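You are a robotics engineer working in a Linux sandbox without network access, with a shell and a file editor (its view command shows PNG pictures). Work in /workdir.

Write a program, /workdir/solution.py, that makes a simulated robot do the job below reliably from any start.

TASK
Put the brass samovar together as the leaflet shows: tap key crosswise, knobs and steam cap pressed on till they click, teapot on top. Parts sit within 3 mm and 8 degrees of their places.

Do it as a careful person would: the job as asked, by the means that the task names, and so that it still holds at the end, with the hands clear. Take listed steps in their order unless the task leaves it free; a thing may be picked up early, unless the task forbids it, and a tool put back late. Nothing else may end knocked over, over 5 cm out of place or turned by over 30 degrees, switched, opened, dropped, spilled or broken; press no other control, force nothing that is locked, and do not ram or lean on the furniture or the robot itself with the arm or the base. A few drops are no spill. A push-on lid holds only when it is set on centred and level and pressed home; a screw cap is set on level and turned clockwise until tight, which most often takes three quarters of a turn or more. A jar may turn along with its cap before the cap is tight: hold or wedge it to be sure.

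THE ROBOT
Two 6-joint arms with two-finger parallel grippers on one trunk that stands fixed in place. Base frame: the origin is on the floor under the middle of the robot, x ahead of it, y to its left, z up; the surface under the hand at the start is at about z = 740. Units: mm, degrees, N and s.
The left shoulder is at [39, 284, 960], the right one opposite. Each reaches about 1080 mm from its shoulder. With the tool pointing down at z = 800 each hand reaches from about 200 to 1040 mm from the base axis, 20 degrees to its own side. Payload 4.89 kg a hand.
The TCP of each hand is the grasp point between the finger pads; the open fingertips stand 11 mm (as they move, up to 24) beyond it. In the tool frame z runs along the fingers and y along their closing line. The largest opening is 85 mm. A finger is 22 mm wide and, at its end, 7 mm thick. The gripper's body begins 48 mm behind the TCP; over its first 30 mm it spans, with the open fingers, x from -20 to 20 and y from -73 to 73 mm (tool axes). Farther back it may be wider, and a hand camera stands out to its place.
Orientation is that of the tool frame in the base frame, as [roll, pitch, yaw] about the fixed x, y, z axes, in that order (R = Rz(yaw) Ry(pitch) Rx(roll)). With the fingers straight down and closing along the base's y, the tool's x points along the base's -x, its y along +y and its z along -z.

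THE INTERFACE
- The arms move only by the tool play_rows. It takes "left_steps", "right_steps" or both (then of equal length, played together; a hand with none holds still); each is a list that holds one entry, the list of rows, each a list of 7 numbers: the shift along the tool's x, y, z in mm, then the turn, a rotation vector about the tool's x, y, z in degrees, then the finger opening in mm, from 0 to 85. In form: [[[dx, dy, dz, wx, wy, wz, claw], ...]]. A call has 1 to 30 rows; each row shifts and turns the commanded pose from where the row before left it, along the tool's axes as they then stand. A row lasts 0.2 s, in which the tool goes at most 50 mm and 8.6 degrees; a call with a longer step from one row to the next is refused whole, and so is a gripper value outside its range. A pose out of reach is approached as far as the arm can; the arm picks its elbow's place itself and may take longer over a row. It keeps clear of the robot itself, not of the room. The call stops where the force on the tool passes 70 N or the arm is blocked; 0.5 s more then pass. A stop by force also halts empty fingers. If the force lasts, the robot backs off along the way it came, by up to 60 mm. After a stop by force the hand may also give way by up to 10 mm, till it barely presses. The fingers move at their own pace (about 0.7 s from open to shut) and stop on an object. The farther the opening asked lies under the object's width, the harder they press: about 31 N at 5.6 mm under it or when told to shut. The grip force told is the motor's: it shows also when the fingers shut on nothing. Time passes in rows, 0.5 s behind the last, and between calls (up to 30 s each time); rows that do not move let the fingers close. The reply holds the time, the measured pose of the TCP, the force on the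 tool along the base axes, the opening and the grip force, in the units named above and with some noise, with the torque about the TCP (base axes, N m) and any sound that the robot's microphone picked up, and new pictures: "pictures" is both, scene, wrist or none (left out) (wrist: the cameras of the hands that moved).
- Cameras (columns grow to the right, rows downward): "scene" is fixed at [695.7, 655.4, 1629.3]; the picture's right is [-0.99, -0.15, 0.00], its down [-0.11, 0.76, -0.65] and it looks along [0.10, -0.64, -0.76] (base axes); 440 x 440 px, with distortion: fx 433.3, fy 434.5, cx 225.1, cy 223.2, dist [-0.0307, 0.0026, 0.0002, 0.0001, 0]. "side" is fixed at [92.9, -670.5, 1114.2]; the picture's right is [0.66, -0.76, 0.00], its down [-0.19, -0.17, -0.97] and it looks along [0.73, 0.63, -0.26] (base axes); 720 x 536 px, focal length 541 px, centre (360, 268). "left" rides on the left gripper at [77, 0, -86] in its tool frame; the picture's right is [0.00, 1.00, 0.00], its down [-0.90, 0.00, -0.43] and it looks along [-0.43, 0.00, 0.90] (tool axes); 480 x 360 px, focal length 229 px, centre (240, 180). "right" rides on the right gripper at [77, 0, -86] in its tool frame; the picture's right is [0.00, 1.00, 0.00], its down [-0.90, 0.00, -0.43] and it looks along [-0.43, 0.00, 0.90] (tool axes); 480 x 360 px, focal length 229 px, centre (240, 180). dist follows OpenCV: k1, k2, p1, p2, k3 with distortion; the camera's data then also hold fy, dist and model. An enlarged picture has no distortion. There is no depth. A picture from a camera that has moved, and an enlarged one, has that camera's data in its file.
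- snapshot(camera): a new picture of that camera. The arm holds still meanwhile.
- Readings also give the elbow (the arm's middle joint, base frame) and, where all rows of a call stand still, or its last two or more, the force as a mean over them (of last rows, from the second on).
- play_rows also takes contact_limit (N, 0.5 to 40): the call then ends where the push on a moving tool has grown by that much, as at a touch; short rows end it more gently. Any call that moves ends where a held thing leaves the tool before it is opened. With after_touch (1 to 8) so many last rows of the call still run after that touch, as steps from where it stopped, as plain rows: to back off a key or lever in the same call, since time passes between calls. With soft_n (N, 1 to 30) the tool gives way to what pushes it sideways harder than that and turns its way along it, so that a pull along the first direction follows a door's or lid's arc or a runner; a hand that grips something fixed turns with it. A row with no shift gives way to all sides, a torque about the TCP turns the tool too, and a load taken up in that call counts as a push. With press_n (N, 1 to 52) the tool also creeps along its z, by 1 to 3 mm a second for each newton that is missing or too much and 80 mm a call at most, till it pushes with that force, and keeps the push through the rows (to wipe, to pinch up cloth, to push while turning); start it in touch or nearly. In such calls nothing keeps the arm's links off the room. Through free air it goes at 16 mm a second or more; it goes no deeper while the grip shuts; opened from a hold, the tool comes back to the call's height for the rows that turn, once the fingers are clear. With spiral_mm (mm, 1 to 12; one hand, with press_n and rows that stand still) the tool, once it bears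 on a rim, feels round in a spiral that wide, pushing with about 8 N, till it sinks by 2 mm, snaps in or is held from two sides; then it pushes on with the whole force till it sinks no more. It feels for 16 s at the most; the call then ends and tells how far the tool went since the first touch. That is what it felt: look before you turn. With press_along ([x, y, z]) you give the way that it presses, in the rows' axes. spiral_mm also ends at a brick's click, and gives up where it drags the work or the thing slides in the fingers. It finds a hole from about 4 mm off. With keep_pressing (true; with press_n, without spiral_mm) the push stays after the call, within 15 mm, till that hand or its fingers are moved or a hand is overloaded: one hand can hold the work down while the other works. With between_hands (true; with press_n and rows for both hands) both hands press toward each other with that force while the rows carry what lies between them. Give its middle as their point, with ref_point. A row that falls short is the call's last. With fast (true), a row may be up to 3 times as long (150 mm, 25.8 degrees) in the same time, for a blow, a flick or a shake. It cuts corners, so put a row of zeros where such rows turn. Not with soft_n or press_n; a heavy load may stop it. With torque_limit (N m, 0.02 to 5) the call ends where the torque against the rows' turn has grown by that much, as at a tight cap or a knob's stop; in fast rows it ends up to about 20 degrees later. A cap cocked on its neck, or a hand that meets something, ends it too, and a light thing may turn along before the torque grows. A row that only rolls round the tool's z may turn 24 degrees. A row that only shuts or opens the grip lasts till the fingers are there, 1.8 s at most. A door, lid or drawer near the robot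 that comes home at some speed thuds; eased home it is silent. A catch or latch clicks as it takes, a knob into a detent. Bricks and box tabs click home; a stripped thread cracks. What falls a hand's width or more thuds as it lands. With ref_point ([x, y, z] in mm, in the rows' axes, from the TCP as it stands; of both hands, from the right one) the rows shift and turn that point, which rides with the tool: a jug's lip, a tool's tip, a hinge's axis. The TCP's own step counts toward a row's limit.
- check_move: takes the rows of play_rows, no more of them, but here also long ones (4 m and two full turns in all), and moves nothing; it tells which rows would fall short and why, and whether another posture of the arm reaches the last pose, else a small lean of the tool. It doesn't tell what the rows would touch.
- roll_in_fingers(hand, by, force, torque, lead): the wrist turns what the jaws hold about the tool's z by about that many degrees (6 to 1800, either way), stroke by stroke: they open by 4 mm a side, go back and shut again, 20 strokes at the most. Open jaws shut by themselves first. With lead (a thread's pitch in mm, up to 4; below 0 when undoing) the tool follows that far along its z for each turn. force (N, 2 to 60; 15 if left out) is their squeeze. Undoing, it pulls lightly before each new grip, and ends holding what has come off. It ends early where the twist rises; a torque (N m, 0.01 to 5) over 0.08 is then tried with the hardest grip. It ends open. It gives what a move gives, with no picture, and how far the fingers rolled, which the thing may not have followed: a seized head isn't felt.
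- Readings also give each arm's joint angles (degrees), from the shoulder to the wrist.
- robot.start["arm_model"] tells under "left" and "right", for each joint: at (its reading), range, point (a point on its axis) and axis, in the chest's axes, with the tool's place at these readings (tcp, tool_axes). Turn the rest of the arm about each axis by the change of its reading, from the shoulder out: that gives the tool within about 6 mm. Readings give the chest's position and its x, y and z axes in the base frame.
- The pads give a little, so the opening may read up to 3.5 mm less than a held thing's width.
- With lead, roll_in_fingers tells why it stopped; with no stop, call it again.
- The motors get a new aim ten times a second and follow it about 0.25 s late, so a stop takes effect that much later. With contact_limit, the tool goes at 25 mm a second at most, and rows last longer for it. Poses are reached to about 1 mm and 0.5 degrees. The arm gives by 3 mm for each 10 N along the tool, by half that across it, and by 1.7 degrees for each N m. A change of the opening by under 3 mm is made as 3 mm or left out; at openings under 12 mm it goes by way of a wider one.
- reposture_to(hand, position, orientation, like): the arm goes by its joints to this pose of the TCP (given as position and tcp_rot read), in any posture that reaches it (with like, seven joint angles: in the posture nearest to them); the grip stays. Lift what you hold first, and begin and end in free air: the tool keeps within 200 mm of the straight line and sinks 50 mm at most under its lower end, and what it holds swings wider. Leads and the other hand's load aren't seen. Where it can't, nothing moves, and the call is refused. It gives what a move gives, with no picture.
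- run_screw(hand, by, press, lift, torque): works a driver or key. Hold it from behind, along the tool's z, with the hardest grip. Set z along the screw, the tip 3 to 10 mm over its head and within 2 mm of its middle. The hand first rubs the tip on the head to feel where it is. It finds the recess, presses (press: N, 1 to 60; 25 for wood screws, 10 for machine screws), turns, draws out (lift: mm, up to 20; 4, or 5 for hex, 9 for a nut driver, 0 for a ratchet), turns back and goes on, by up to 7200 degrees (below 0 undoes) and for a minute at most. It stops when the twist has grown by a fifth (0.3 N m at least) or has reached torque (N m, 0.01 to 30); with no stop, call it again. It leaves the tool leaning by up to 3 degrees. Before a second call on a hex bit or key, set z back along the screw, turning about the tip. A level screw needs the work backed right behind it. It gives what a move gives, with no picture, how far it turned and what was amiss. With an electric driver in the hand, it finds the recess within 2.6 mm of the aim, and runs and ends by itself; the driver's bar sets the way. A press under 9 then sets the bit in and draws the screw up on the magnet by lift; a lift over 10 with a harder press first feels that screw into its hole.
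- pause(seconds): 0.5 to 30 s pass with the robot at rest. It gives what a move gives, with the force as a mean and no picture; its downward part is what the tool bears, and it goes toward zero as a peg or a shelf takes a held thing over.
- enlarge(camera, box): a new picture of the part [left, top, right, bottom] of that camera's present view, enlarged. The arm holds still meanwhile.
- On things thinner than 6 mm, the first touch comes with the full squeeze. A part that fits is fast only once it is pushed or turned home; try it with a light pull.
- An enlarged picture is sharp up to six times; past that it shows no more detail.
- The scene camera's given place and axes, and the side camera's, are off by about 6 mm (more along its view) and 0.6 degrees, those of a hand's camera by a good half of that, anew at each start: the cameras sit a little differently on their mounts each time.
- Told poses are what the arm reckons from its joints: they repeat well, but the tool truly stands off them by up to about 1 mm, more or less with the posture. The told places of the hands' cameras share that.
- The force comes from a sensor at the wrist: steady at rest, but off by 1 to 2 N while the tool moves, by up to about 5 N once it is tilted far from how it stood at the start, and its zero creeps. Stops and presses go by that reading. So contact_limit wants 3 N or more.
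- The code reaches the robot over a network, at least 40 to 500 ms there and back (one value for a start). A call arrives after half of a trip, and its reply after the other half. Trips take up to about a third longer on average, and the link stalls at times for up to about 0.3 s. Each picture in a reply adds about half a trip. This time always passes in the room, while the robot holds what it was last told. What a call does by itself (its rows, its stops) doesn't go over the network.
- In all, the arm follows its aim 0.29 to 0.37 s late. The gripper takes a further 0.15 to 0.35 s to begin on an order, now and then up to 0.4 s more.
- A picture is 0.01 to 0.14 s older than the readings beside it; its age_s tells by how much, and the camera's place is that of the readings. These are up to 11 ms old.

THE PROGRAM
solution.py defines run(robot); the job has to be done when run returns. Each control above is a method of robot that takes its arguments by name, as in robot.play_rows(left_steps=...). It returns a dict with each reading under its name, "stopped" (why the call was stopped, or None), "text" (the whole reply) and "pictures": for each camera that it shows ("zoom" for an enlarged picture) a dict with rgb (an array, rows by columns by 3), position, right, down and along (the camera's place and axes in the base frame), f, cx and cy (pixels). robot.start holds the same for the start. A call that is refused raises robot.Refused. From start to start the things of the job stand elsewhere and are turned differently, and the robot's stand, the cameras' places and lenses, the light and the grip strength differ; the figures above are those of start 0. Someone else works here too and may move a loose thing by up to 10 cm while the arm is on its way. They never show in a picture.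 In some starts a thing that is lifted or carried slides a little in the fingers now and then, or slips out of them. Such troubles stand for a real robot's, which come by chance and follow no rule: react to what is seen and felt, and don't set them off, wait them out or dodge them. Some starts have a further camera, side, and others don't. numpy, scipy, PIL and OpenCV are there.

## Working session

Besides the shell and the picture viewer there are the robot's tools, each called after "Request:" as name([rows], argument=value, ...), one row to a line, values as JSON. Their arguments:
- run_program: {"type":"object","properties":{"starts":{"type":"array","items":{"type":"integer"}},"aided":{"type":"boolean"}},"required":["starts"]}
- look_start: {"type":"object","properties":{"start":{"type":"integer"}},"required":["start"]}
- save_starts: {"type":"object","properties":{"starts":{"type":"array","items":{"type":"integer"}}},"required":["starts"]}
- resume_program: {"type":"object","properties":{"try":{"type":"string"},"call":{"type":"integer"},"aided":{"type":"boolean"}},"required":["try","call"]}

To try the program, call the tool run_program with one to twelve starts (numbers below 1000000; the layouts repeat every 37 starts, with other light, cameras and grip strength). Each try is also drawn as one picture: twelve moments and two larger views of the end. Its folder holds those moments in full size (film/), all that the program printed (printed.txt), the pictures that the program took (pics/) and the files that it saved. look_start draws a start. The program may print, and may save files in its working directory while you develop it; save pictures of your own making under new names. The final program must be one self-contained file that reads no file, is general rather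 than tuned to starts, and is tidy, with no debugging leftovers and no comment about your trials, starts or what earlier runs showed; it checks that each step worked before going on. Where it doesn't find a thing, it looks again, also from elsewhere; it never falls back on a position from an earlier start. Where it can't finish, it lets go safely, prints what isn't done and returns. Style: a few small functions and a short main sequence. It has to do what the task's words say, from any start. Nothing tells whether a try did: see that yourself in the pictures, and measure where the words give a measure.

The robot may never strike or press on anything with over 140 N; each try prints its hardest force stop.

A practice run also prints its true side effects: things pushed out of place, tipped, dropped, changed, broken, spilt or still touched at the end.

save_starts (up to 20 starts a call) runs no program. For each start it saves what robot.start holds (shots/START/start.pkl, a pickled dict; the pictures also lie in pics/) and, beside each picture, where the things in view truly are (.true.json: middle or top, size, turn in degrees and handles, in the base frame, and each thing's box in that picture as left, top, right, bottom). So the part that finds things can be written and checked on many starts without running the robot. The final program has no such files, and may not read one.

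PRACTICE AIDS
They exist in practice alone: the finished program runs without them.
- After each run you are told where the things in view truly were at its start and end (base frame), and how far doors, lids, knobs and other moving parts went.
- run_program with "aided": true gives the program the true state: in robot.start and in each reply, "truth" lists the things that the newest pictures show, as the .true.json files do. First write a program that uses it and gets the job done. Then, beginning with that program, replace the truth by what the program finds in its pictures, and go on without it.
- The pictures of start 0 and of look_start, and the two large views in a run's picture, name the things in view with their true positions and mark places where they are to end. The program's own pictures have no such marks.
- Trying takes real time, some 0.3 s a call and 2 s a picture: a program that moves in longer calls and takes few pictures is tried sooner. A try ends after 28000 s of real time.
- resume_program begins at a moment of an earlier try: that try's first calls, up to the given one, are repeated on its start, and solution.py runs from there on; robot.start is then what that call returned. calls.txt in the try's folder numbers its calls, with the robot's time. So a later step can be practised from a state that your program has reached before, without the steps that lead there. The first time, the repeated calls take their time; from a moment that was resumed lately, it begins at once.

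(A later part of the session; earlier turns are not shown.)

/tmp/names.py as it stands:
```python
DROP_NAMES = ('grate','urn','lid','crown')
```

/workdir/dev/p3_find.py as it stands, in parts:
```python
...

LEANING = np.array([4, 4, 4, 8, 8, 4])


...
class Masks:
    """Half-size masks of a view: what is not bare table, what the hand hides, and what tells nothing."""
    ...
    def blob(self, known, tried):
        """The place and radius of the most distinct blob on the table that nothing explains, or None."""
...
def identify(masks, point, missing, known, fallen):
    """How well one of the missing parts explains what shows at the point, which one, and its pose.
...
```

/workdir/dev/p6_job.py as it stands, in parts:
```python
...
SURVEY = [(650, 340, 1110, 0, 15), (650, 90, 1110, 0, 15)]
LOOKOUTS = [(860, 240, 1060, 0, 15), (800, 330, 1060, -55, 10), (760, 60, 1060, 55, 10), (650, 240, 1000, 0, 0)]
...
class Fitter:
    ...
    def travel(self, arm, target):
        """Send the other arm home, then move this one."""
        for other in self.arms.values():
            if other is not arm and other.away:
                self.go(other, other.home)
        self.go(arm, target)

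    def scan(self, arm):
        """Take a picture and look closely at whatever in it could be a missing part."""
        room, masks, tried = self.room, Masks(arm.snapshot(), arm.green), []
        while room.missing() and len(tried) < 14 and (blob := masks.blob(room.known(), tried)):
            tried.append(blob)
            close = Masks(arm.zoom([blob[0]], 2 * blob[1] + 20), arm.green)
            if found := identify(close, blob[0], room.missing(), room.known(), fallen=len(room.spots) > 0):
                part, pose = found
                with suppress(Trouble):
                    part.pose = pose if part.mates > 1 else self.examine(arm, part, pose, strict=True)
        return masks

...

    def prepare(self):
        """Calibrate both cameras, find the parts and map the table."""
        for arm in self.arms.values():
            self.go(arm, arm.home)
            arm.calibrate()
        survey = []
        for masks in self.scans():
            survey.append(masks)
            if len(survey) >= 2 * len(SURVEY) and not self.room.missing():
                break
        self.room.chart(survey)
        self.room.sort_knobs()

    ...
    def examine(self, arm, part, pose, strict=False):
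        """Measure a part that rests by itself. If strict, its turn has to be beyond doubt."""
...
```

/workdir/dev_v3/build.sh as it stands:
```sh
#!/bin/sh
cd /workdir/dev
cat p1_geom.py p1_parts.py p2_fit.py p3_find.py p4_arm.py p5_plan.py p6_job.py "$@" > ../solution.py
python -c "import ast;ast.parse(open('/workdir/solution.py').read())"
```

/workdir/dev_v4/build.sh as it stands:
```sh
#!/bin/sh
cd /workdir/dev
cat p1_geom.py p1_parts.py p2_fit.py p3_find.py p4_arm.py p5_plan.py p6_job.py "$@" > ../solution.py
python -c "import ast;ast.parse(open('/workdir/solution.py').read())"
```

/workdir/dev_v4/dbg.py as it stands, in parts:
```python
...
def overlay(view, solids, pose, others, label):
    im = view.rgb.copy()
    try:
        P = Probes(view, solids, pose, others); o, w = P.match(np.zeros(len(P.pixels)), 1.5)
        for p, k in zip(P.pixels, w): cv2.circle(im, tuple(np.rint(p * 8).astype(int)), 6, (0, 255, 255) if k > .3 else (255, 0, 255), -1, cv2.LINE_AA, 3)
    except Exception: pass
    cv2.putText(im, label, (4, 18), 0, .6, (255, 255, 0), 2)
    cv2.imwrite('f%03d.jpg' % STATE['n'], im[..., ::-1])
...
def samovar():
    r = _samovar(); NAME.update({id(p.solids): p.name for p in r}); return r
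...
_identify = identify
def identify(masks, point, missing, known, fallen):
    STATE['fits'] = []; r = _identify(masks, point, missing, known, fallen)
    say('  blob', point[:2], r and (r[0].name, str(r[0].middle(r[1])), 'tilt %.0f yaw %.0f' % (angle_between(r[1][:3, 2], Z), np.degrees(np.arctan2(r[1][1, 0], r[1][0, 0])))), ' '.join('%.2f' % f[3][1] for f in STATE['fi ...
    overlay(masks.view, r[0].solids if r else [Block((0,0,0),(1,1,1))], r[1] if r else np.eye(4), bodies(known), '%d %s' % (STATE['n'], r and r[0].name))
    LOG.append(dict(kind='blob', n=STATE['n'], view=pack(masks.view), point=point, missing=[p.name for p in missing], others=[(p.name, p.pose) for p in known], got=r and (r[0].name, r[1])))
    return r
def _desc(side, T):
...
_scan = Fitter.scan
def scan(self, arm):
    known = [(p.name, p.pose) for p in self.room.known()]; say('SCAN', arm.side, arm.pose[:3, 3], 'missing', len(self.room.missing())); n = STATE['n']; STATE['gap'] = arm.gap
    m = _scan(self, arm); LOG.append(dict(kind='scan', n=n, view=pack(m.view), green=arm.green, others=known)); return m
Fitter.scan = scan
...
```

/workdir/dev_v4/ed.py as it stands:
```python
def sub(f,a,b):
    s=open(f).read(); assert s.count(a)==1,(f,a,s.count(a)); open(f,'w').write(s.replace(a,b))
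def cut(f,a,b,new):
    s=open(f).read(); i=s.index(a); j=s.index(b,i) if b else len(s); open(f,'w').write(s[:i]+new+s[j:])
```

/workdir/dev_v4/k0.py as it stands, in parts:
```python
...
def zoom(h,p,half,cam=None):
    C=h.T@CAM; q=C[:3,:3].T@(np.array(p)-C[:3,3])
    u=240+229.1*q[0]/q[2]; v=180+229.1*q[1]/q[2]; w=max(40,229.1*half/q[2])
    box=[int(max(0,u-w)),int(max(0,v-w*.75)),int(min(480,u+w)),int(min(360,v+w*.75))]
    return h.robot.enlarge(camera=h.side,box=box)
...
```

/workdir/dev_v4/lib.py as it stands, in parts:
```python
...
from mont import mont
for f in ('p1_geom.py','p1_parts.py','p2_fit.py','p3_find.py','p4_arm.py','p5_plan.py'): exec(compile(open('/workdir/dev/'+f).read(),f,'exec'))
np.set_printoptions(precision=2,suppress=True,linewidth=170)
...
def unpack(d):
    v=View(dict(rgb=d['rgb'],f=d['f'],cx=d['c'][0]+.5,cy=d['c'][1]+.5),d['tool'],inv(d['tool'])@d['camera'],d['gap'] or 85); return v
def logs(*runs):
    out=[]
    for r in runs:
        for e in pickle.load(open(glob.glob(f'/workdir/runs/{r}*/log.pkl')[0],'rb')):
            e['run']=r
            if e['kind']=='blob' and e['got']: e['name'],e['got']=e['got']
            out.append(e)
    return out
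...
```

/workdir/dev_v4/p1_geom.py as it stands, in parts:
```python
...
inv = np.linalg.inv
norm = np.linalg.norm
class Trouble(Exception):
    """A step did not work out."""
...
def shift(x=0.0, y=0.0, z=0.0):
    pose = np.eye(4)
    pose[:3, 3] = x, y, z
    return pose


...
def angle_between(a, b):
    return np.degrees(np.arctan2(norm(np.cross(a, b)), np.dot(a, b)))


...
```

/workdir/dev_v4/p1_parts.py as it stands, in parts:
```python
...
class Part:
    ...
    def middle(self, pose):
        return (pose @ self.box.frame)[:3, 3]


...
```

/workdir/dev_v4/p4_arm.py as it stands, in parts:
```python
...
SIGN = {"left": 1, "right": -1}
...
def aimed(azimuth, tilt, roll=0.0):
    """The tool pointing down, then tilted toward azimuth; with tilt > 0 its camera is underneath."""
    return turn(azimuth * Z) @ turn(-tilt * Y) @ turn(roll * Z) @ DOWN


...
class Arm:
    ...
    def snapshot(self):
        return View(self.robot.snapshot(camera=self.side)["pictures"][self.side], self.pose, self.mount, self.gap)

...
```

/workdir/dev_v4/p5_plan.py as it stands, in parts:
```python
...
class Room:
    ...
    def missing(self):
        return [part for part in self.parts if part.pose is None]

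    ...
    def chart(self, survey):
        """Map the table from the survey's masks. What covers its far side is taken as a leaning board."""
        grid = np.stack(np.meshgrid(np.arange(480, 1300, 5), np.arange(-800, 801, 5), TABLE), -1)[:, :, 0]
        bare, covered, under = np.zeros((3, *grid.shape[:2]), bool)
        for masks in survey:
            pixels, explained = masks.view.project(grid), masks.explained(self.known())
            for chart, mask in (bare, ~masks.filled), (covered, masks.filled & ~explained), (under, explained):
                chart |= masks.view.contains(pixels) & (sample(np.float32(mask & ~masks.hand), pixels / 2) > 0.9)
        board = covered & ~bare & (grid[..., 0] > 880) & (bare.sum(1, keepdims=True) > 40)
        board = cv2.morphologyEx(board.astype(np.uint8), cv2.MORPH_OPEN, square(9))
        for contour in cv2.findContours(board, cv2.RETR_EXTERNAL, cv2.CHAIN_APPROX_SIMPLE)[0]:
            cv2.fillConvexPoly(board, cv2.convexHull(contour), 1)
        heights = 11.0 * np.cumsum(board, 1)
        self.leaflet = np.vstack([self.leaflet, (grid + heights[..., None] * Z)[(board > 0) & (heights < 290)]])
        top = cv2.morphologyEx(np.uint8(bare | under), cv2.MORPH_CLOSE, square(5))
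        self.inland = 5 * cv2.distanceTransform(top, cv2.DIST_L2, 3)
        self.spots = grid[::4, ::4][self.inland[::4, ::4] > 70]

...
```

View /tmp/m.png

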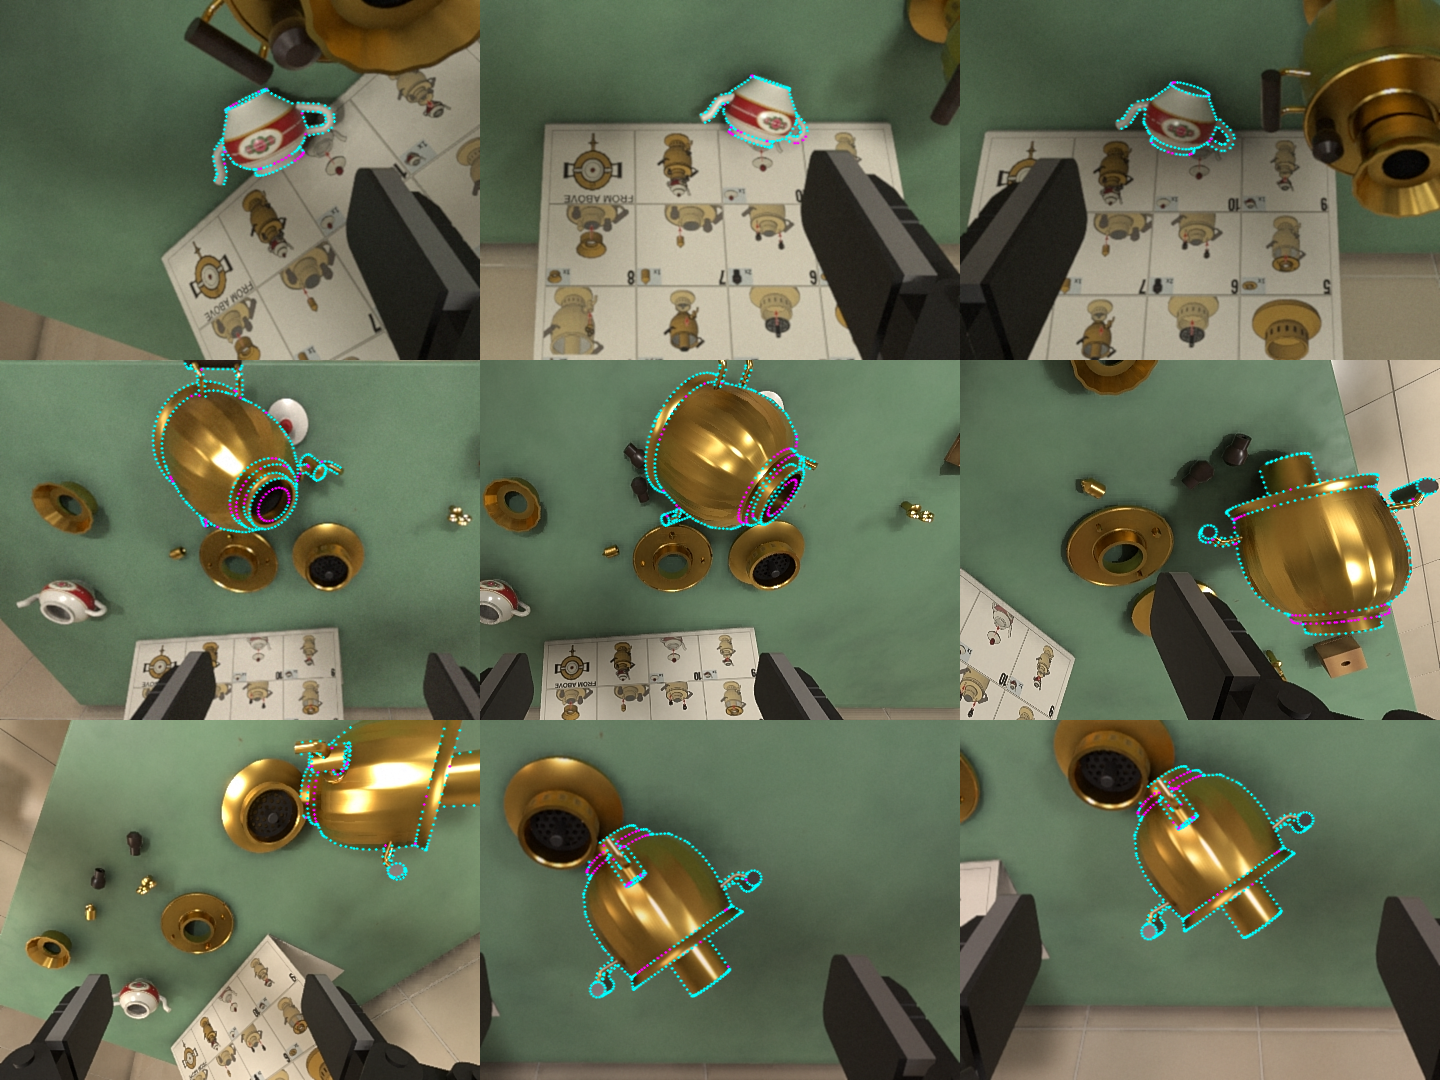

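```bash
cd /workdir/dev && cat > tb2.py <<'E'
from lib import *
for r,n0 in (('032_start161',330),('028_start82',1000),('028_start84',0)):
    L=logs(r); leaf=[e for e in L if e['kind']=='chart'][0]['leaflet'][1:]
    for e in L:
        if e['kind']!='scan' or e['n']<n0 or r!='032_start161': continue
        P={p.name:p for p in samovar()}
        for k,p in e['others']: P[k].pose=p
        known=[P[k] for k,_ in e['others']]
        for lf in leaf, np.array([[1500.,0,740]]):
            m=Masks(unpack(e['view']),e['green'],lf); tried=[]
            while len(tried)<14 and (b:=m.blob(known,tried)): tried.append(b)
            print(e['n'],len(lf)>1,[(int(b[0][0]),int(b[0][1]),int(b[1])) for b in tried if b[0][0]>850])
L=logs('032_start161')
for e in L:
    if e['kind']=='scan': g=e['green']
    if e['kind']=='blob' and e['n'] in (336,345,372,378):
        P={p.name:p for p in samovar()}
        for k,p in e['others']: P[k].pose=p
        known=[P[k] for k,_ in e['others']]
        s,part,pose=identify(Masks(unpack(e['view']),g,np.array([[1500.,0,740]])),e['point'],[P[k] for k in e['missing']],known,True)
        print(e['n'],s,part and angle_between(pose[:3,2],Z))
E
OMP_NUM_THREADS=1 python3 tb2.py
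```

```text
332 True [(982, -183, 43)]
332 False [(1037, -30, 30), (1159, -339, 115), (1108, -209, 111), (1013, -92, 11)]
338 True [(969, -186, 26), (934, -217, 40), (983, -219, 42)]
338 False [(1038, -421, 31), (1090, -182, 107), (1014, -353, 11)]
348 True [(1052, -13, 12), (1011, -9, 12)]
348 False [(1019, -18, 18)]
357 True [(1173, -20, 13), (986, -244, 30), (943, -229, 45), (1218, -31, 20)]
357 False [(1173, -20, 13), (1106, -424, 90), (1207, -30, 34), (994, -316, 115)]
369 True [(976, -184, 45)]
369 False [(1094, -391, 81), (1087, -106, 119)]
373 True [(968, -178, 34), (936, -212, 48)]
373 False []
375 True [(969, -209, 35), (927, -178, 49)]
375 False [(1181, -81, 96), (995, -266, 86)]
379 True [(974, -186, 36), (924, -200, 50)]
379 False [(974, -186, 36), (924, -200, 50)]
384 True [(1118, -29, 40)]
384 False [(1065, -70, 60)]
387 True [(986, -171, 19), (1102, 0, 45)]
387 False [(986, -171, 19), (1064, -69, 47), (1046, 3, 65)]
396 True [(962, -161, 12)]
396 False [(962, -161, 12)]
404 True []
404 False []
336 0 None
345 0 None
372 0 None
378 0.31148488218103076 55.03187450286808
```

```bash
cd /workdir/dev && python3 - <<'E'
from ed import *
cut('p6_job.py', '    def scan(self, arm):', '    def prepare(self):', '''    def scan(self, arm, sightings):
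        """Take a picture and look closely at whatever in it could be a missing part."""
        room, tried = self.room, []
        masks = Masks(arm.snapshot(), arm.green, room.leaflet)
        while room.missing() and len(tried) < 14 and (blob := masks.blob(room.known(), tried)):
            tried.append(blob)
            close = Masks(arm.zoom([blob[0]], 2 * blob[1] + 20), arm.green, room.leaflet)
            score, part, pose = identify(close, blob[0], room.missing(), room.known(), fallen=len(room.spots) > 0)
            sightings.append((score, part, pose))
            if score > SURE:
                with suppress(Trouble):
                    part.pose = pose if part.mates > 1 else self.examine(arm, part, pose, strict=True)
        return masks

    def scans(self):
        """Scan from place after place, beginning with the arm at work. In the end go by doubtful sightings, too."""
        arms, sightings = sorted(self.arms.values(), key=lambda arm: not arm.away), []
        for stations, arm in itertools.product((SURVEY, LOOKOUTS), arms):
            for x, y, z, azimuth, tilt in stations:
                arm.opening = 85
                self.travel(arm, shift(x, SIGN[arm.side] * y, z) @ aimed(SIGN[arm.side] * azimuth, tilt))
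                yield self.scan(arm, sightings)
        for score, part, pose in sorted(sightings, key=lambda sighting: -sighting[0]):
            if score > DOUBTFUL and part.pose is None:
                part.pose = pose

    def search(self, *parts):
        """Look until these parts are found."""
        scans = self.scans()
        for part in parts:
            while part.pose is None:
                if next(scans, None) is None and part.pose is None:
                    raise Trouble(f"the {part.name} is nowhere to be seen")

''')
sub('p3_find.py', 'LEANING = np.array([4, 4, 4, 8, 8, 4])\n', 'SURE, DOUBTFUL = 0.42, 0.25\nLEANING = np.array([4, 4, 4, 8, 8, 4])\n')
sub('p5_plan.py', '''        self.leaflet = np.vstack([self.leaflet, (grid + heights[..., None] * Z)[(board > 0) & (heights < 290)]])
''', '''        if board.any():
            self.leaflet = (grid + heights[..., None] * Z)[(board > 0) & (heights < 290)]
''')
sub('dbg.py', '''    STATE['fits'] = []; r = _identify(masks, point, missing, known, fallen)
''', '''    STATE['fits'] = []; t = _time.time(); full = _identify(masks, point, missing, known, fallen); r = full[1:] if full[0] > DOUBTFUL else None
''')
sub('dbg.py', '''' '.join('%.2f' % f[3][1] for f in STATE['fits']))
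    overlay(masks''', '''' %.2f %.0fs' % (full[0], _time.time() - t))
    overlay(masks''')
sub('dbg.py', '''got=r and (r[0].name, r[1])))
    return r''', '''got=r and (r[0].name, r[1])))
    return full''')
sub('dbg.py', 'def scan(self, arm):', 'def scan(self, arm, sightings):')
sub('dbg.py', 'm = _scan(self, arm);', 'm = _scan(self, arm, sightings);')
E
cat > tid.py <<'E'
from lib import *
runs=sorted(d.split('/')[-1] for d in glob.glob('/workdir/runs/'+sys.argv[2]))[int(sys.argv[1])::2]
for r in runs:
    L=logs(r); ch=[e for e in L if e['kind']=='chart'][0]; n0=ch['n']; leaf=ch['leaflet'][1:]; green=[e for e in L if e['kind']=='scan']
    for e in L:
        if e['kind']!='blob' or e['n']<=n0: continue
        if e['got'] is None and e['point'][0]>1000 and e['n']%3: continue
        P={p.name:p for p in samovar()}
        for k,p in e['others']: P[k].pose=p
        g=min((s for s in green),key=lambda s:norm((inv(s['view']['tool'])@s['view']['camera']-inv(e['view']['tool'])@e['view']['camera'])))['green']
        t=time.time(); s,*got=identify(Masks(unpack(e['view']),g,leaf),e['point'],[P[k] for k in e['missing']],[P[k] for k,_ in e['others']],True)
        if s<DOUBTFUL: got=None
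        d=lambda name,p: '%s %s t%.0f'%(name,P[name].middle(p).round().astype(int),angle_between(p[:3,2],Z))
        old=e['got'] is not None and d(e['name'],e['got']); new=got and d(got[0].name,got[1])
        same=(not old and not new) or (old and new and s>SURE and norm(e['got'][:3,3]-got[1][:3,3])<3 and angle_between(e['got'][:3,2],got[1][:3,2])<4)
        if not same : print(r[2:],e['n'],old,'=>',new,'%.2f %.0fs'%(s,time.time()-t),flush=True)
        else: print('same',flush=True)
E
export OMP_NUM_THREADS=1; (timeout 560 python3 tid.py 0 '02[89]_start*' > /tmp/a.txt &  timeout 560 python3 tid.py 1 '02[89]_start*' > /tmp/b.txt; wait); cat /tmp/a.txt /tmp/b.txt | grep -c same; cat /tmp/a.txt /tmp/b.txt | grep -v same
```

```text
326
8_start82 205 False => right knob [813 -24 751] t90 0.42 2s
8_start82 396 False => teapot [ 692 -187  773] t180 0.67 3s
8_start82 403 False => teapot [ 691 -186  775] t180 0.70 19s
8_start82 412 False => teapot [ 693 -186  775] t180 0.72 19s
8_start82 423 False => teapot [ 693 -188  773] t179 0.58 19s
8_start82 428 False => teapot [ 693 -185  774] t179 0.61 18s
8_start82 434 False => teapot [ 691 -187  775] t180 0.68 20s
8_start84 340 False => crown [814 -87 762] t12 0.56 3s
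8_start84 350 False => crown [816 -88 762] t12 0.37 2s
9_start111 96 False => urn [1001   26  831] t89 0.31 27s
9_start91 102 False => urn [767  17 828] t28 0.49 26s
9_start91 119 False => urn [766  19 825] t28 0.49 22s
9_start91 129 False => urn [765  18 826] t28 0.48 28s
9_start91 157 False => urn [766  18 828] t28 0.50 26s
8_start85 318 False => teapot [ 778 -180  773] t0 0.69 19s
8_start85 321 False => teapot [ 774 -181  776] t66 0.27 19s
8_start85 322 False => teapot [ 777 -180  773] t0 0.56 2s
8_start85 326 False => teapot [ 778 -180  773] t0 0.69 18s
8_start85 331 teapot [ 780 -181  773] t180 => teapot [ 778 -180  773] t0 0.82 2s
8_start85 343 False => teapot [ 777 -181  773] t0 0.57 2s
8_start85 347 False => teapot [ 778 -180  773] t0 0.73 17s
8_start85 349 False => teapot [ 777 -182  773] t0 0.49 19s
8_start85 352 False => teapot [ 778 -180  773] t0 0.71 18s
8_start85 357 False => teapot [ 778 -181  772] t0 0.69 19s
8_start85 368 False => teapot [ 778 -181  773] t0 0.56 2s
8_start92 211 right knob [ 792 -154  750] t77 => right knob [ 794 -152  747] t76 0.53 2s
9_start90 335 crown [ 719 -307  771] t72 => crown [ 717 -301  778] t72 0.54 1s
```

```bash
cd /workdir/dev && echo "DROP_NAMES = ('urn','tap key','left knob','right knob','steam cap','crown','teapot','teapot lid','grate')" > /tmp/names.py && ./build.sh dbg.py /tmp/names.py inject.py
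```

```text
(no output)
```

Request:
run_program(starts=[159,163,164,165,167,185,186,187])

```text
start 159: the program ran to its end; ended at 1201 s after 447 calls; force stops 0; side effects: none; picture: runs/033_start159/film.png
truly, at the start (base frame, mm): fire grate middle [969.0, 58.0, 755.0], turned 116.0 degrees; samovar urn middle [976.0, 382.0, 824.0], turned -156.0 degrees; tap key middle [626.0, 141.0, 768.0], turned -158.0 degrees; samovar lid middle [852.0, -111.0, 753.0], turned 89.0 degrees; samovar crown middle [686.0, -212.0, 756.0], turned -78.0 degrees; small teapot middle [871.0, -311.0, 773.0], turned 101.0 degrees; small teapot lid middle [709.0, 358.0, 755.0], turned -154.0 degrees; lid knob middle [890.0, 152.0, 751.0], turned -2.0 degrees; lid knob middle [619.0, 21.0, 751.0], turned 82.0 degrees; steam cap middle [682.0, -422.0, 748.0], turned -159.0 degrees; key block middle [655.0, 280.0, 753.0], turned -90.0 degrees
truly, at the end (base frame, mm): fire grate middle [820.0, 49.0, 785.0], turned 88.0 degrees; samovar urn middle [792.0, 50.0, 865.0], turned -90.0 degrees; tap key middle [730.0, 49.0, 848.0], turned 90.0 degrees; samovar lid middle [821.0, 50.0, 918.0], turned -90.0 degrees; samovar crown middle [821.0, 49.0, 951.0], turned -75.0 degrees; small teapot middle [822.0, 51.0, 986.0], turned -90.0 degrees; small teapot lid middle [821.0, 50.0, 1027.0], turned 151.0 degrees; lid knob middle [821.0, 98.0, 931.0], turned -157.0 degrees; lid knob middle [821.0, 2.0, 931.0], turned -118.0 degrees; steam cap middle [869.0, 50.0, 928.0], turned -99.0 degrees; key block middle [655.0, 280.0, 753.0], turned -90.0 degrees

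start 163: the program ran to its end; ended at 1223 s after 432 calls; force stops 0; side effects: none; picture: runs/033_start163/film.png
truly, at the start (base frame, mm): fire grate middle [712.0, -155.0, 755.0], turned -16.0 degrees; samovar urn middle [1096.0, 129.0, 824.0], turned 177.0 degrees; tap key middle [891.0, 109.0, 768.0], turned 6.0 degrees; samovar lid middle [966.0, -241.0, 753.0], turned 178.0 degrees; samovar crown middle [756.0, -420.0, 756.0], turned -79.0 degrees; small teapot middle [954.0, -431.0, 773.0], turned 108.0 degrees; small teapot lid middle [690.0, 32.0, 755.0], turned 113.0 degrees; lid knob middle [775.0, -48.0, 751.0], turned -129.0 degrees; lid knob middle [721.0, -56.0, 751.0], turned -94.0 degrees; steam cap middle [789.0, -224.0, 748.0], turned -9.0 degrees; key block middle [705.0, 130.0, 753.0], turned -90.0 degrees; samovar stand middle [870.0, -100.0, 767.0], turned -90.0 degrees
truly, at the end (base frame, mm): fire grate middle [870.0, -100.0, 785.0], turned -44.0 degrees; samovar urn middle [841.0, -102.0, 865.0], turned -85.0 degrees; tap key middle [780.0, -108.0, 848.0], turned -85.0 degrees; samovar lid middle [869.0, -100.0, 918.0], turned -85.0 degrees; samovar crown middle [870.0, -100.0, 951.0], turned -70.0 degrees; small teapot middle [870.0, -100.0, 986.0], turned -85.0 degrees; small teapot lid middle [869.0, -100.0, 1027.0], turned 129.0 degrees; lid knob middle [865.0, -52.0, 931.0], turned 102.0 degrees; lid knob middle [873.0, -147.0, 931.0], turned -14.0 degrees; steam cap middle [917.0, -95.0, 928.0], turned 96.0 degrees

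start 164: the program ran to its end; ended at 1257 s after 433 calls; force stops 0; side effects: none; picture: runs/033_start164/film.png
truly, at the start (base frame, mm): fire grate middle [742.0, 225.0, 755.0], turned 80.0 degrees; samovar urn middle [988.0, 414.0, 824.0], turned 32.0 degrees; tap key middle [936.0, 196.0, 768.0], turned -7.0 degrees; samovar lid middle [791.0, -149.0, 753.0], turned -172.0 degrees; samovar crown middle [666.0, -304.0, 756.0], turned 151.0 degrees; small teapot middle [782.0, -332.0, 773.0], turned -88.0 degrees; small teapot lid middle [642.0, 145.0, 755.0], turned 44.0 degrees; lid knob middle [911.0, 29.0, 751.0], turned 70.0 degrees; lid knob middle [812.0, 245.0, 751.0], turned -132.0 degrees; steam cap middle [645.0, -125.0, 748.0], turned -178.0 degrees; key block middle [655.0, 330.0, 753.0], turned -90.0 degrees; samovar stand middle [820.0, 100.0, 767.0], turned -90.0 degrees
truly, at the end (base frame, mm): fire grate middle [820.0, 100.0, 785.0], turned -134.0 degrees; samovar urn middle [793.0, 99.0, 865.0], turned -90.0 degrees; tap key middle [731.0, 99.0, 848.0], turned 90.0 degrees; samovar lid middle [820.0, 100.0, 918.0], turned -89.0 degrees; samovar crown middle [822.0, 99.0, 951.0], turned 162.0 degrees; small teapot middle [822.0, 99.0, 986.0], turned -90.0 degrees; small teapot lid middle [821.0, 98.0, 1027.0], turned -104.0 degrees; lid knob middle [821.0, 52.0, 931.0], turned -6.0 degrees; lid knob middle [820.0, 148.0, 931.0], turned -103.0 degrees; steam cap middle [868.0, 100.0, 928.0], turned -121.0 degrees; key block middle [655.0, 330.0, 753.0], turned -90.0 degrees

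start 165: the program ran to its end; ended at 1656 s after 602 calls; force stops 0; side effects: none; picture: runs/033_start165/film.png
truly, at the start (base frame, mm): fire grate middle [706.0, -123.0, 755.0], turned -141.0 degrees; samovar urn middle [983.0, 238.0, 824.0], turned 154.0 degrees; tap key middle [619.0, 365.0, 768.0], turned -80.0 degrees; samovar lid middle [904.0, -212.0, 753.0], turned -97.0 degrees; samovar crown middle [716.0, -390.0, 756.0], turned 149.0 degrees; small teapot middle [897.0, -474.0, 773.0], turned -96.0 degrees; small teapot lid middle [797.0, 113.0, 755.0], turned 14.0 degrees; lid knob middle [982.0, -21.0, 751.0], turned 150.0 degrees; lid knob middle [717.0, -209.0, 751.0], turned -30.0 degrees; steam cap middle [657.0, -306.0, 748.0], turned 131.0 degrees; key block middle [655.0, 180.0, 753.0], turned -90.0 degrees
truly, at the end (base frame, mm): fire grate middle [821.0, -49.0, 785.0], turned 93.0 degrees; samovar urn middle [792.0, -49.0, 865.0], turned -90.0 degrees; tap key middle [730.0, -49.0, 848.0], turned -90.0 degrees; samovar lid middle [820.0, -48.0, 918.0], turned -90.0 degrees; samovar crown middle [820.0, -49.0, 951.0], turned -122.0 degrees; small teapot middle [820.0, -48.0, 986.0], turned -90.0 degrees; small teapot lid middle [819.0, -49.0, 1027.0], turned 42.0 degrees; lid knob middle [820.0, 0.0, 931.0], turned 140.0 degrees; lid knob middle [819.0, -96.0, 931.0], turned -165.0 degrees; steam cap middle [868.0, -49.0, 928.0], turned 77.0 degrees

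start 167: the program ran to its end; ended at 1342 s after 472 calls; force stops 0; side effects: none; picture: runs/033_start167/film.png
truly, at the start (base frame, mm): fire grate middle [722.0, 26.0, 755.0], turned 64.0 degrees; samovar urn middle [913.0, 377.0, 824.0], turned 47.0 degrees; tap key middle [719.0, 80.0, 748.0], turned -136.0 degrees; samovar lid middle [839.0, -182.0, 753.0], turned 62.0 degrees; samovar crown middle [828.0, -434.0, 756.0], turned 30.0 degrees; small teapot middle [974.0, -465.0, 773.0], turned 34.0 degrees; small teapot lid middle [841.0, 174.0, 755.0], turned -5.0 degrees; lid knob middle [950.0, 93.0, 751.0], turned 156.0 degrees; lid knob middle [704.0, -159.0, 751.0], turned -75.0 degrees; steam cap middle [957.0, -246.0, 748.0], turned 33.0 degrees; key block middle [724.0, 168.0, 753.0], turned -71.0 degrees
truly, at the end (base frame, mm): fire grate middle [870.0, -1.0, 785.0], turned 52.0 degrees; samovar urn middle [841.0, -1.0, 865.0], turned -89.0 degrees; tap key middle [779.0, -2.0, 848.0], turned -90.0 degrees; samovar lid middle [870.0, 0.0, 918.0], turned -89.0 degrees; samovar crown middle [870.0, 0.0, 951.0], turned 6.0 degrees; small teapot middle [870.0, 0.0, 986.0], turned -89.0 degrees; small teapot lid middle [869.0, 0.0, 1027.0], turned -18.0 degrees; lid knob middle [869.0, 48.0, 931.0], turned -59.0 degrees; lid knob middle [871.0, -48.0, 931.0], turned 77.0 degrees; steam cap middle [918.0, 0.0, 928.0], turned -147.0 degrees

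start 185: the program ran to its end; ended at 1196 s after 423 calls; force stops 0; side effects: none; picture: runs/033_start185/film.png
truly, at the start (base frame, mm): fire grate middle [833.0, 65.0, 755.0], turned 27.0 degrees; samovar urn middle [908.0, 328.0, 824.0], turned 173.0 degrees; tap key middle [961.0, 39.0, 768.0], turned 58.0 degrees; samovar lid middle [943.0, -240.0, 753.0], turned 20.0 degrees; samovar crown middle [789.0, -356.0, 756.0], turned 8.0 degrees; small teapot middle [949.0, -401.0, 773.0], turned -150.0 degrees; small teapot lid middle [735.0, 313.0, 755.0], turned 77.0 degrees; lid knob middle [812.0, -151.0, 751.0], turned -128.0 degrees; lid knob middle [746.0, -268.0, 751.0], turned -176.0 degrees; steam cap middle [668.0, -45.0, 748.0], turned 137.0 degrees; key block middle [705.0, 180.0, 753.0], turned -90.0 degrees; samovar stand middle [870.0, -50.0, 767.0], turned -90.0 degrees
truly, at the end (base frame, mm): fire grate middle [870.0, -51.0, 785.0], turned -8.0 degrees; samovar urn middle [843.0, -50.0, 865.0], turned -90.0 degrees; tap key middle [781.0, -50.0, 848.0], turned -90.0 degrees; samovar lid middle [871.0, -50.0, 918.0], turned -90.0 degrees; samovar crown middle [872.0, -50.0, 951.0], turned 27.0 degrees; small teapot middle [872.0, -49.0, 986.0], turned -90.0 degrees; small teapot lid middle [871.0, -48.0, 1027.0], turned 70.0 degrees; lid knob middle [871.0, -2.0, 931.0], turned 154.0 degrees; lid knob middle [871.0, -98.0, 931.0], turned -59.0 degrees; steam cap middle [919.0, -50.0, 928.0], turned -2.0 degrees

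start 186: the program ran to its end; ended at 1513 s after 546 calls; force stops 0; side effects: none; picture: runs/033_start186/film.png
truly, at the start (base frame, mm): fire grate middle [759.0, -9.0, 755.0], turned -71.0 degrees; samovar urn middle [1021.0, 175.0, 824.0], turned 90.0 degrees; tap key middle [720.0, 216.0, 748.0], turned 88.0 degrees; samovar lid middle [856.0, -213.0, 753.0], turned -95.0 degrees; samovar crown middle [714.0, -331.0, 756.0], turned 161.0 degrees; small teapot middle [853.0, -467.0, 773.0], turned 179.0 degrees; small teapot lid middle [669.0, 349.0, 755.0], turned 68.0 degrees; lid knob middle [747.0, -77.0, 751.0], turned 98.0 degrees; lid knob middle [993.0, 15.0, 751.0], turned -53.0 degrees; steam cap middle [755.0, -150.0, 748.0], turned 68.0 degrees; key block middle [796.0, 241.0, 753.0], turned -94.0 degrees; samovar stand middle [870.0, -50.0, 767.0], turned -90.0 degrees
truly, at the end (base frame, mm): fire grate middle [870.0, -50.0, 785.0], turned -79.0 degrees; samovar urn middle [842.0, -50.0, 865.0], turned -90.0 degrees; tap key middle [780.0, -50.0, 848.0], turned -90.0 degrees; samovar lid middle [871.0, -50.0, 918.0], turned -91.0 degrees; samovar crown middle [871.0, -49.0, 951.0], turned -163.0 degrees; small teapot middle [871.0, -47.0, 986.0], turned -90.0 degrees; small teapot lid middle [871.0, -47.0, 1027.0], turned 24.0 degrees; lid knob middle [870.0, -98.0, 931.0], turned 125.0 degrees; lid knob middle [872.0, -2.0, 931.0], turned -116.0 degrees; steam cap middle [919.0, -51.0, 928.0], turned 158.0 degrees

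start 187: the program ran to its end; ended at 1247 s after 463 calls; force stops 0; side effects: none; picture: runs/033_start187/film.png
truly, at the start (base frame, mm): fire grate middle [719.0, -3.0, 755.0], turned 82.0 degrees; samovar urn middle [953.0, 237.0, 824.0], turned -129.0 degrees; tap key middle [799.0, 419.0, 768.0], turned -85.0 degrees; samovar lid middle [803.0, -242.0, 753.0], turned -83.0 degrees; samovar crown middle [766.0, -459.0, 756.0], turned -62.0 degrees; small teapot middle [917.0, -508.0, 773.0], turned -62.0 degrees; small teapot lid middle [707.0, 295.0, 755.0], turned 62.0 degrees; lid knob middle [827.0, -370.0, 751.0], turned -93.0 degrees; lid knob middle [700.0, -363.0, 751.0], turned 134.0 degrees; steam cap middle [948.0, -161.0, 748.0], turned 23.0 degrees; key block middle [705.0, 180.0, 753.0], turned -90.0 degrees; samovar stand middle [870.0, -50.0, 767.0], turned -90.0 degrees
truly, at the end (base frame, mm): fire grate middle [871.0, -51.0, 785.0], turned -37.0 degrees; samovar urn middle [842.0, -51.0, 865.0], turned -90.0 degrees; tap key middle [780.0, -51.0, 848.0], turned -90.0 degrees; samovar lid middle [869.0, -50.0, 918.0], turned -90.0 degrees; samovar crown middle [870.0, -51.0, 951.0], turned -2.0 degrees; small teapot middle [869.0, -50.0, 986.0], turned -90.0 degrees; small teapot lid middle [869.0, -50.0, 1027.0], turned -8.0 degrees; lid knob middle [869.0, -98.0, 931.0], turned -21.0 degrees; lid knob middle [870.0, -2.0, 931.0], turned -111.0 degrees; steam cap middle [917.0, -50.0, 928.0], turned 41.0 degrees
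```

```bash
cd /workdir/runs && grep -n -E "urn" 033_start163/dbg.txt | grep -E "look (hand|put|seat)|PLAN|DROP" | cut -c1-150; for n in "urn" "lid" "teapot" "tap key"; do echo $n; for d in 027* 030* 031* 033*; do grep -m1 -E "look put +$n sup" $d/dbg.txt | sed -E 's/.* d \[([^]]*)\] \[([^]]*)\].*/\2/' | awk '{printf "%s ", $3}'; done; echo; done
```

```text
64:  156 #83 PLAN urn left w 44.8 ('rest', array([874.4, 295.1, 740. ]), 1) az-24 tilt60 q6 -9 sp16 -> az10 tilt60 q6 6 sp55 4.2s
68:  183 #90     DROP urn row 8 of 18 at [972.7 201.2 848.1] rel [103.  301.4] []
79:  226 #102 PLAN urn left w 44.8 SEAT az-54 tilt40 q6 -46 sp29 -> az20 tilt40 q6 45 sp27 2.9s
83:  257 #110   look hand  urn sup 0.79 0.79 0.79 d [ 0.1 -0.1  0.1] [-0.1 -0.1  0.1] at [ 870.4 -100.1  816.6] 
86:  269 #116   look put   urn sup 0.82 0.82 0.82 d [ 0.  -0.9 -0.1] [0.1 0.1 0.3] at [ 869.6 -101.1  780.9] 
100:  338 #141   look seat  urn sup 0.71 0.71 0.71 d [-0.2 -0.1  0.2] [0. 0. 0.] at [ 869.5 -101.2  781.2] 
108:  389 #156   look seat  urn sup 0.86 0.86 0.86 d [-0.2  0.2  0.4] [-0.  -0.   0.1] at [ 869.3 -101.   781.3] 
118:  433 #172   look seat  urn sup 0.78 0.78 0.78 d [-0.  -0.   0.2] [-0.  0. -0.] at [ 869.3 -101.   781.2] 
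227: 1001 #355   look seat  urn sup 0.54 0.71 0.72 d [-0.3  2.1  0.2] [0. 0. 5.] at [869.2 -99.1 781.2] 
urn
0.6 -0.2 -0.2 -0.3 0.3 0.1 -0.2 -0. 0.3 0.2 0.1 0.1 0. 0.1 0.1 -0.6 0. 0. 0.1 -0.3 0.2 -0.1 0. -0.2 0. 0.3 0.1 0.1 0.2 0.2 0.5 0.1 
lid
-0.1 -0.1 -0. -0. -0.1 0.2 1.1 -0.2 0.2 0. 0.1 0. -0.4 0.3 0.2 0.3 0.1 -0. 2.6 0. 0.1 0.1 0.3 -0.1 -0.3 -7.5 0.3 -0.1 -0.2 -0.4 -0.6 -0. 
teapot
0.1 0.1 -0.2 -0.1 -0.4 -0. -0.3 0.3 0.6 -0.1 -0.5 -0.1 0.1 -0.7 5.5 0.8 0.3 -2.4 1.2 0.1 -0.3 -0.3 -0.5 -0.1 0. 0.1 0.1 0.1 
tap key
0.1 0.2 -0.1 0.3 0.8 -0.3 1.3 0. 0. -0.3 -0.3 -0.3 -0.1 0.1 -0. 0.7 -1.2 -0.3 0. -0. -0.7 1.3 0. 0. 0.3 0. -0.1 -0.1 -0.5 
```

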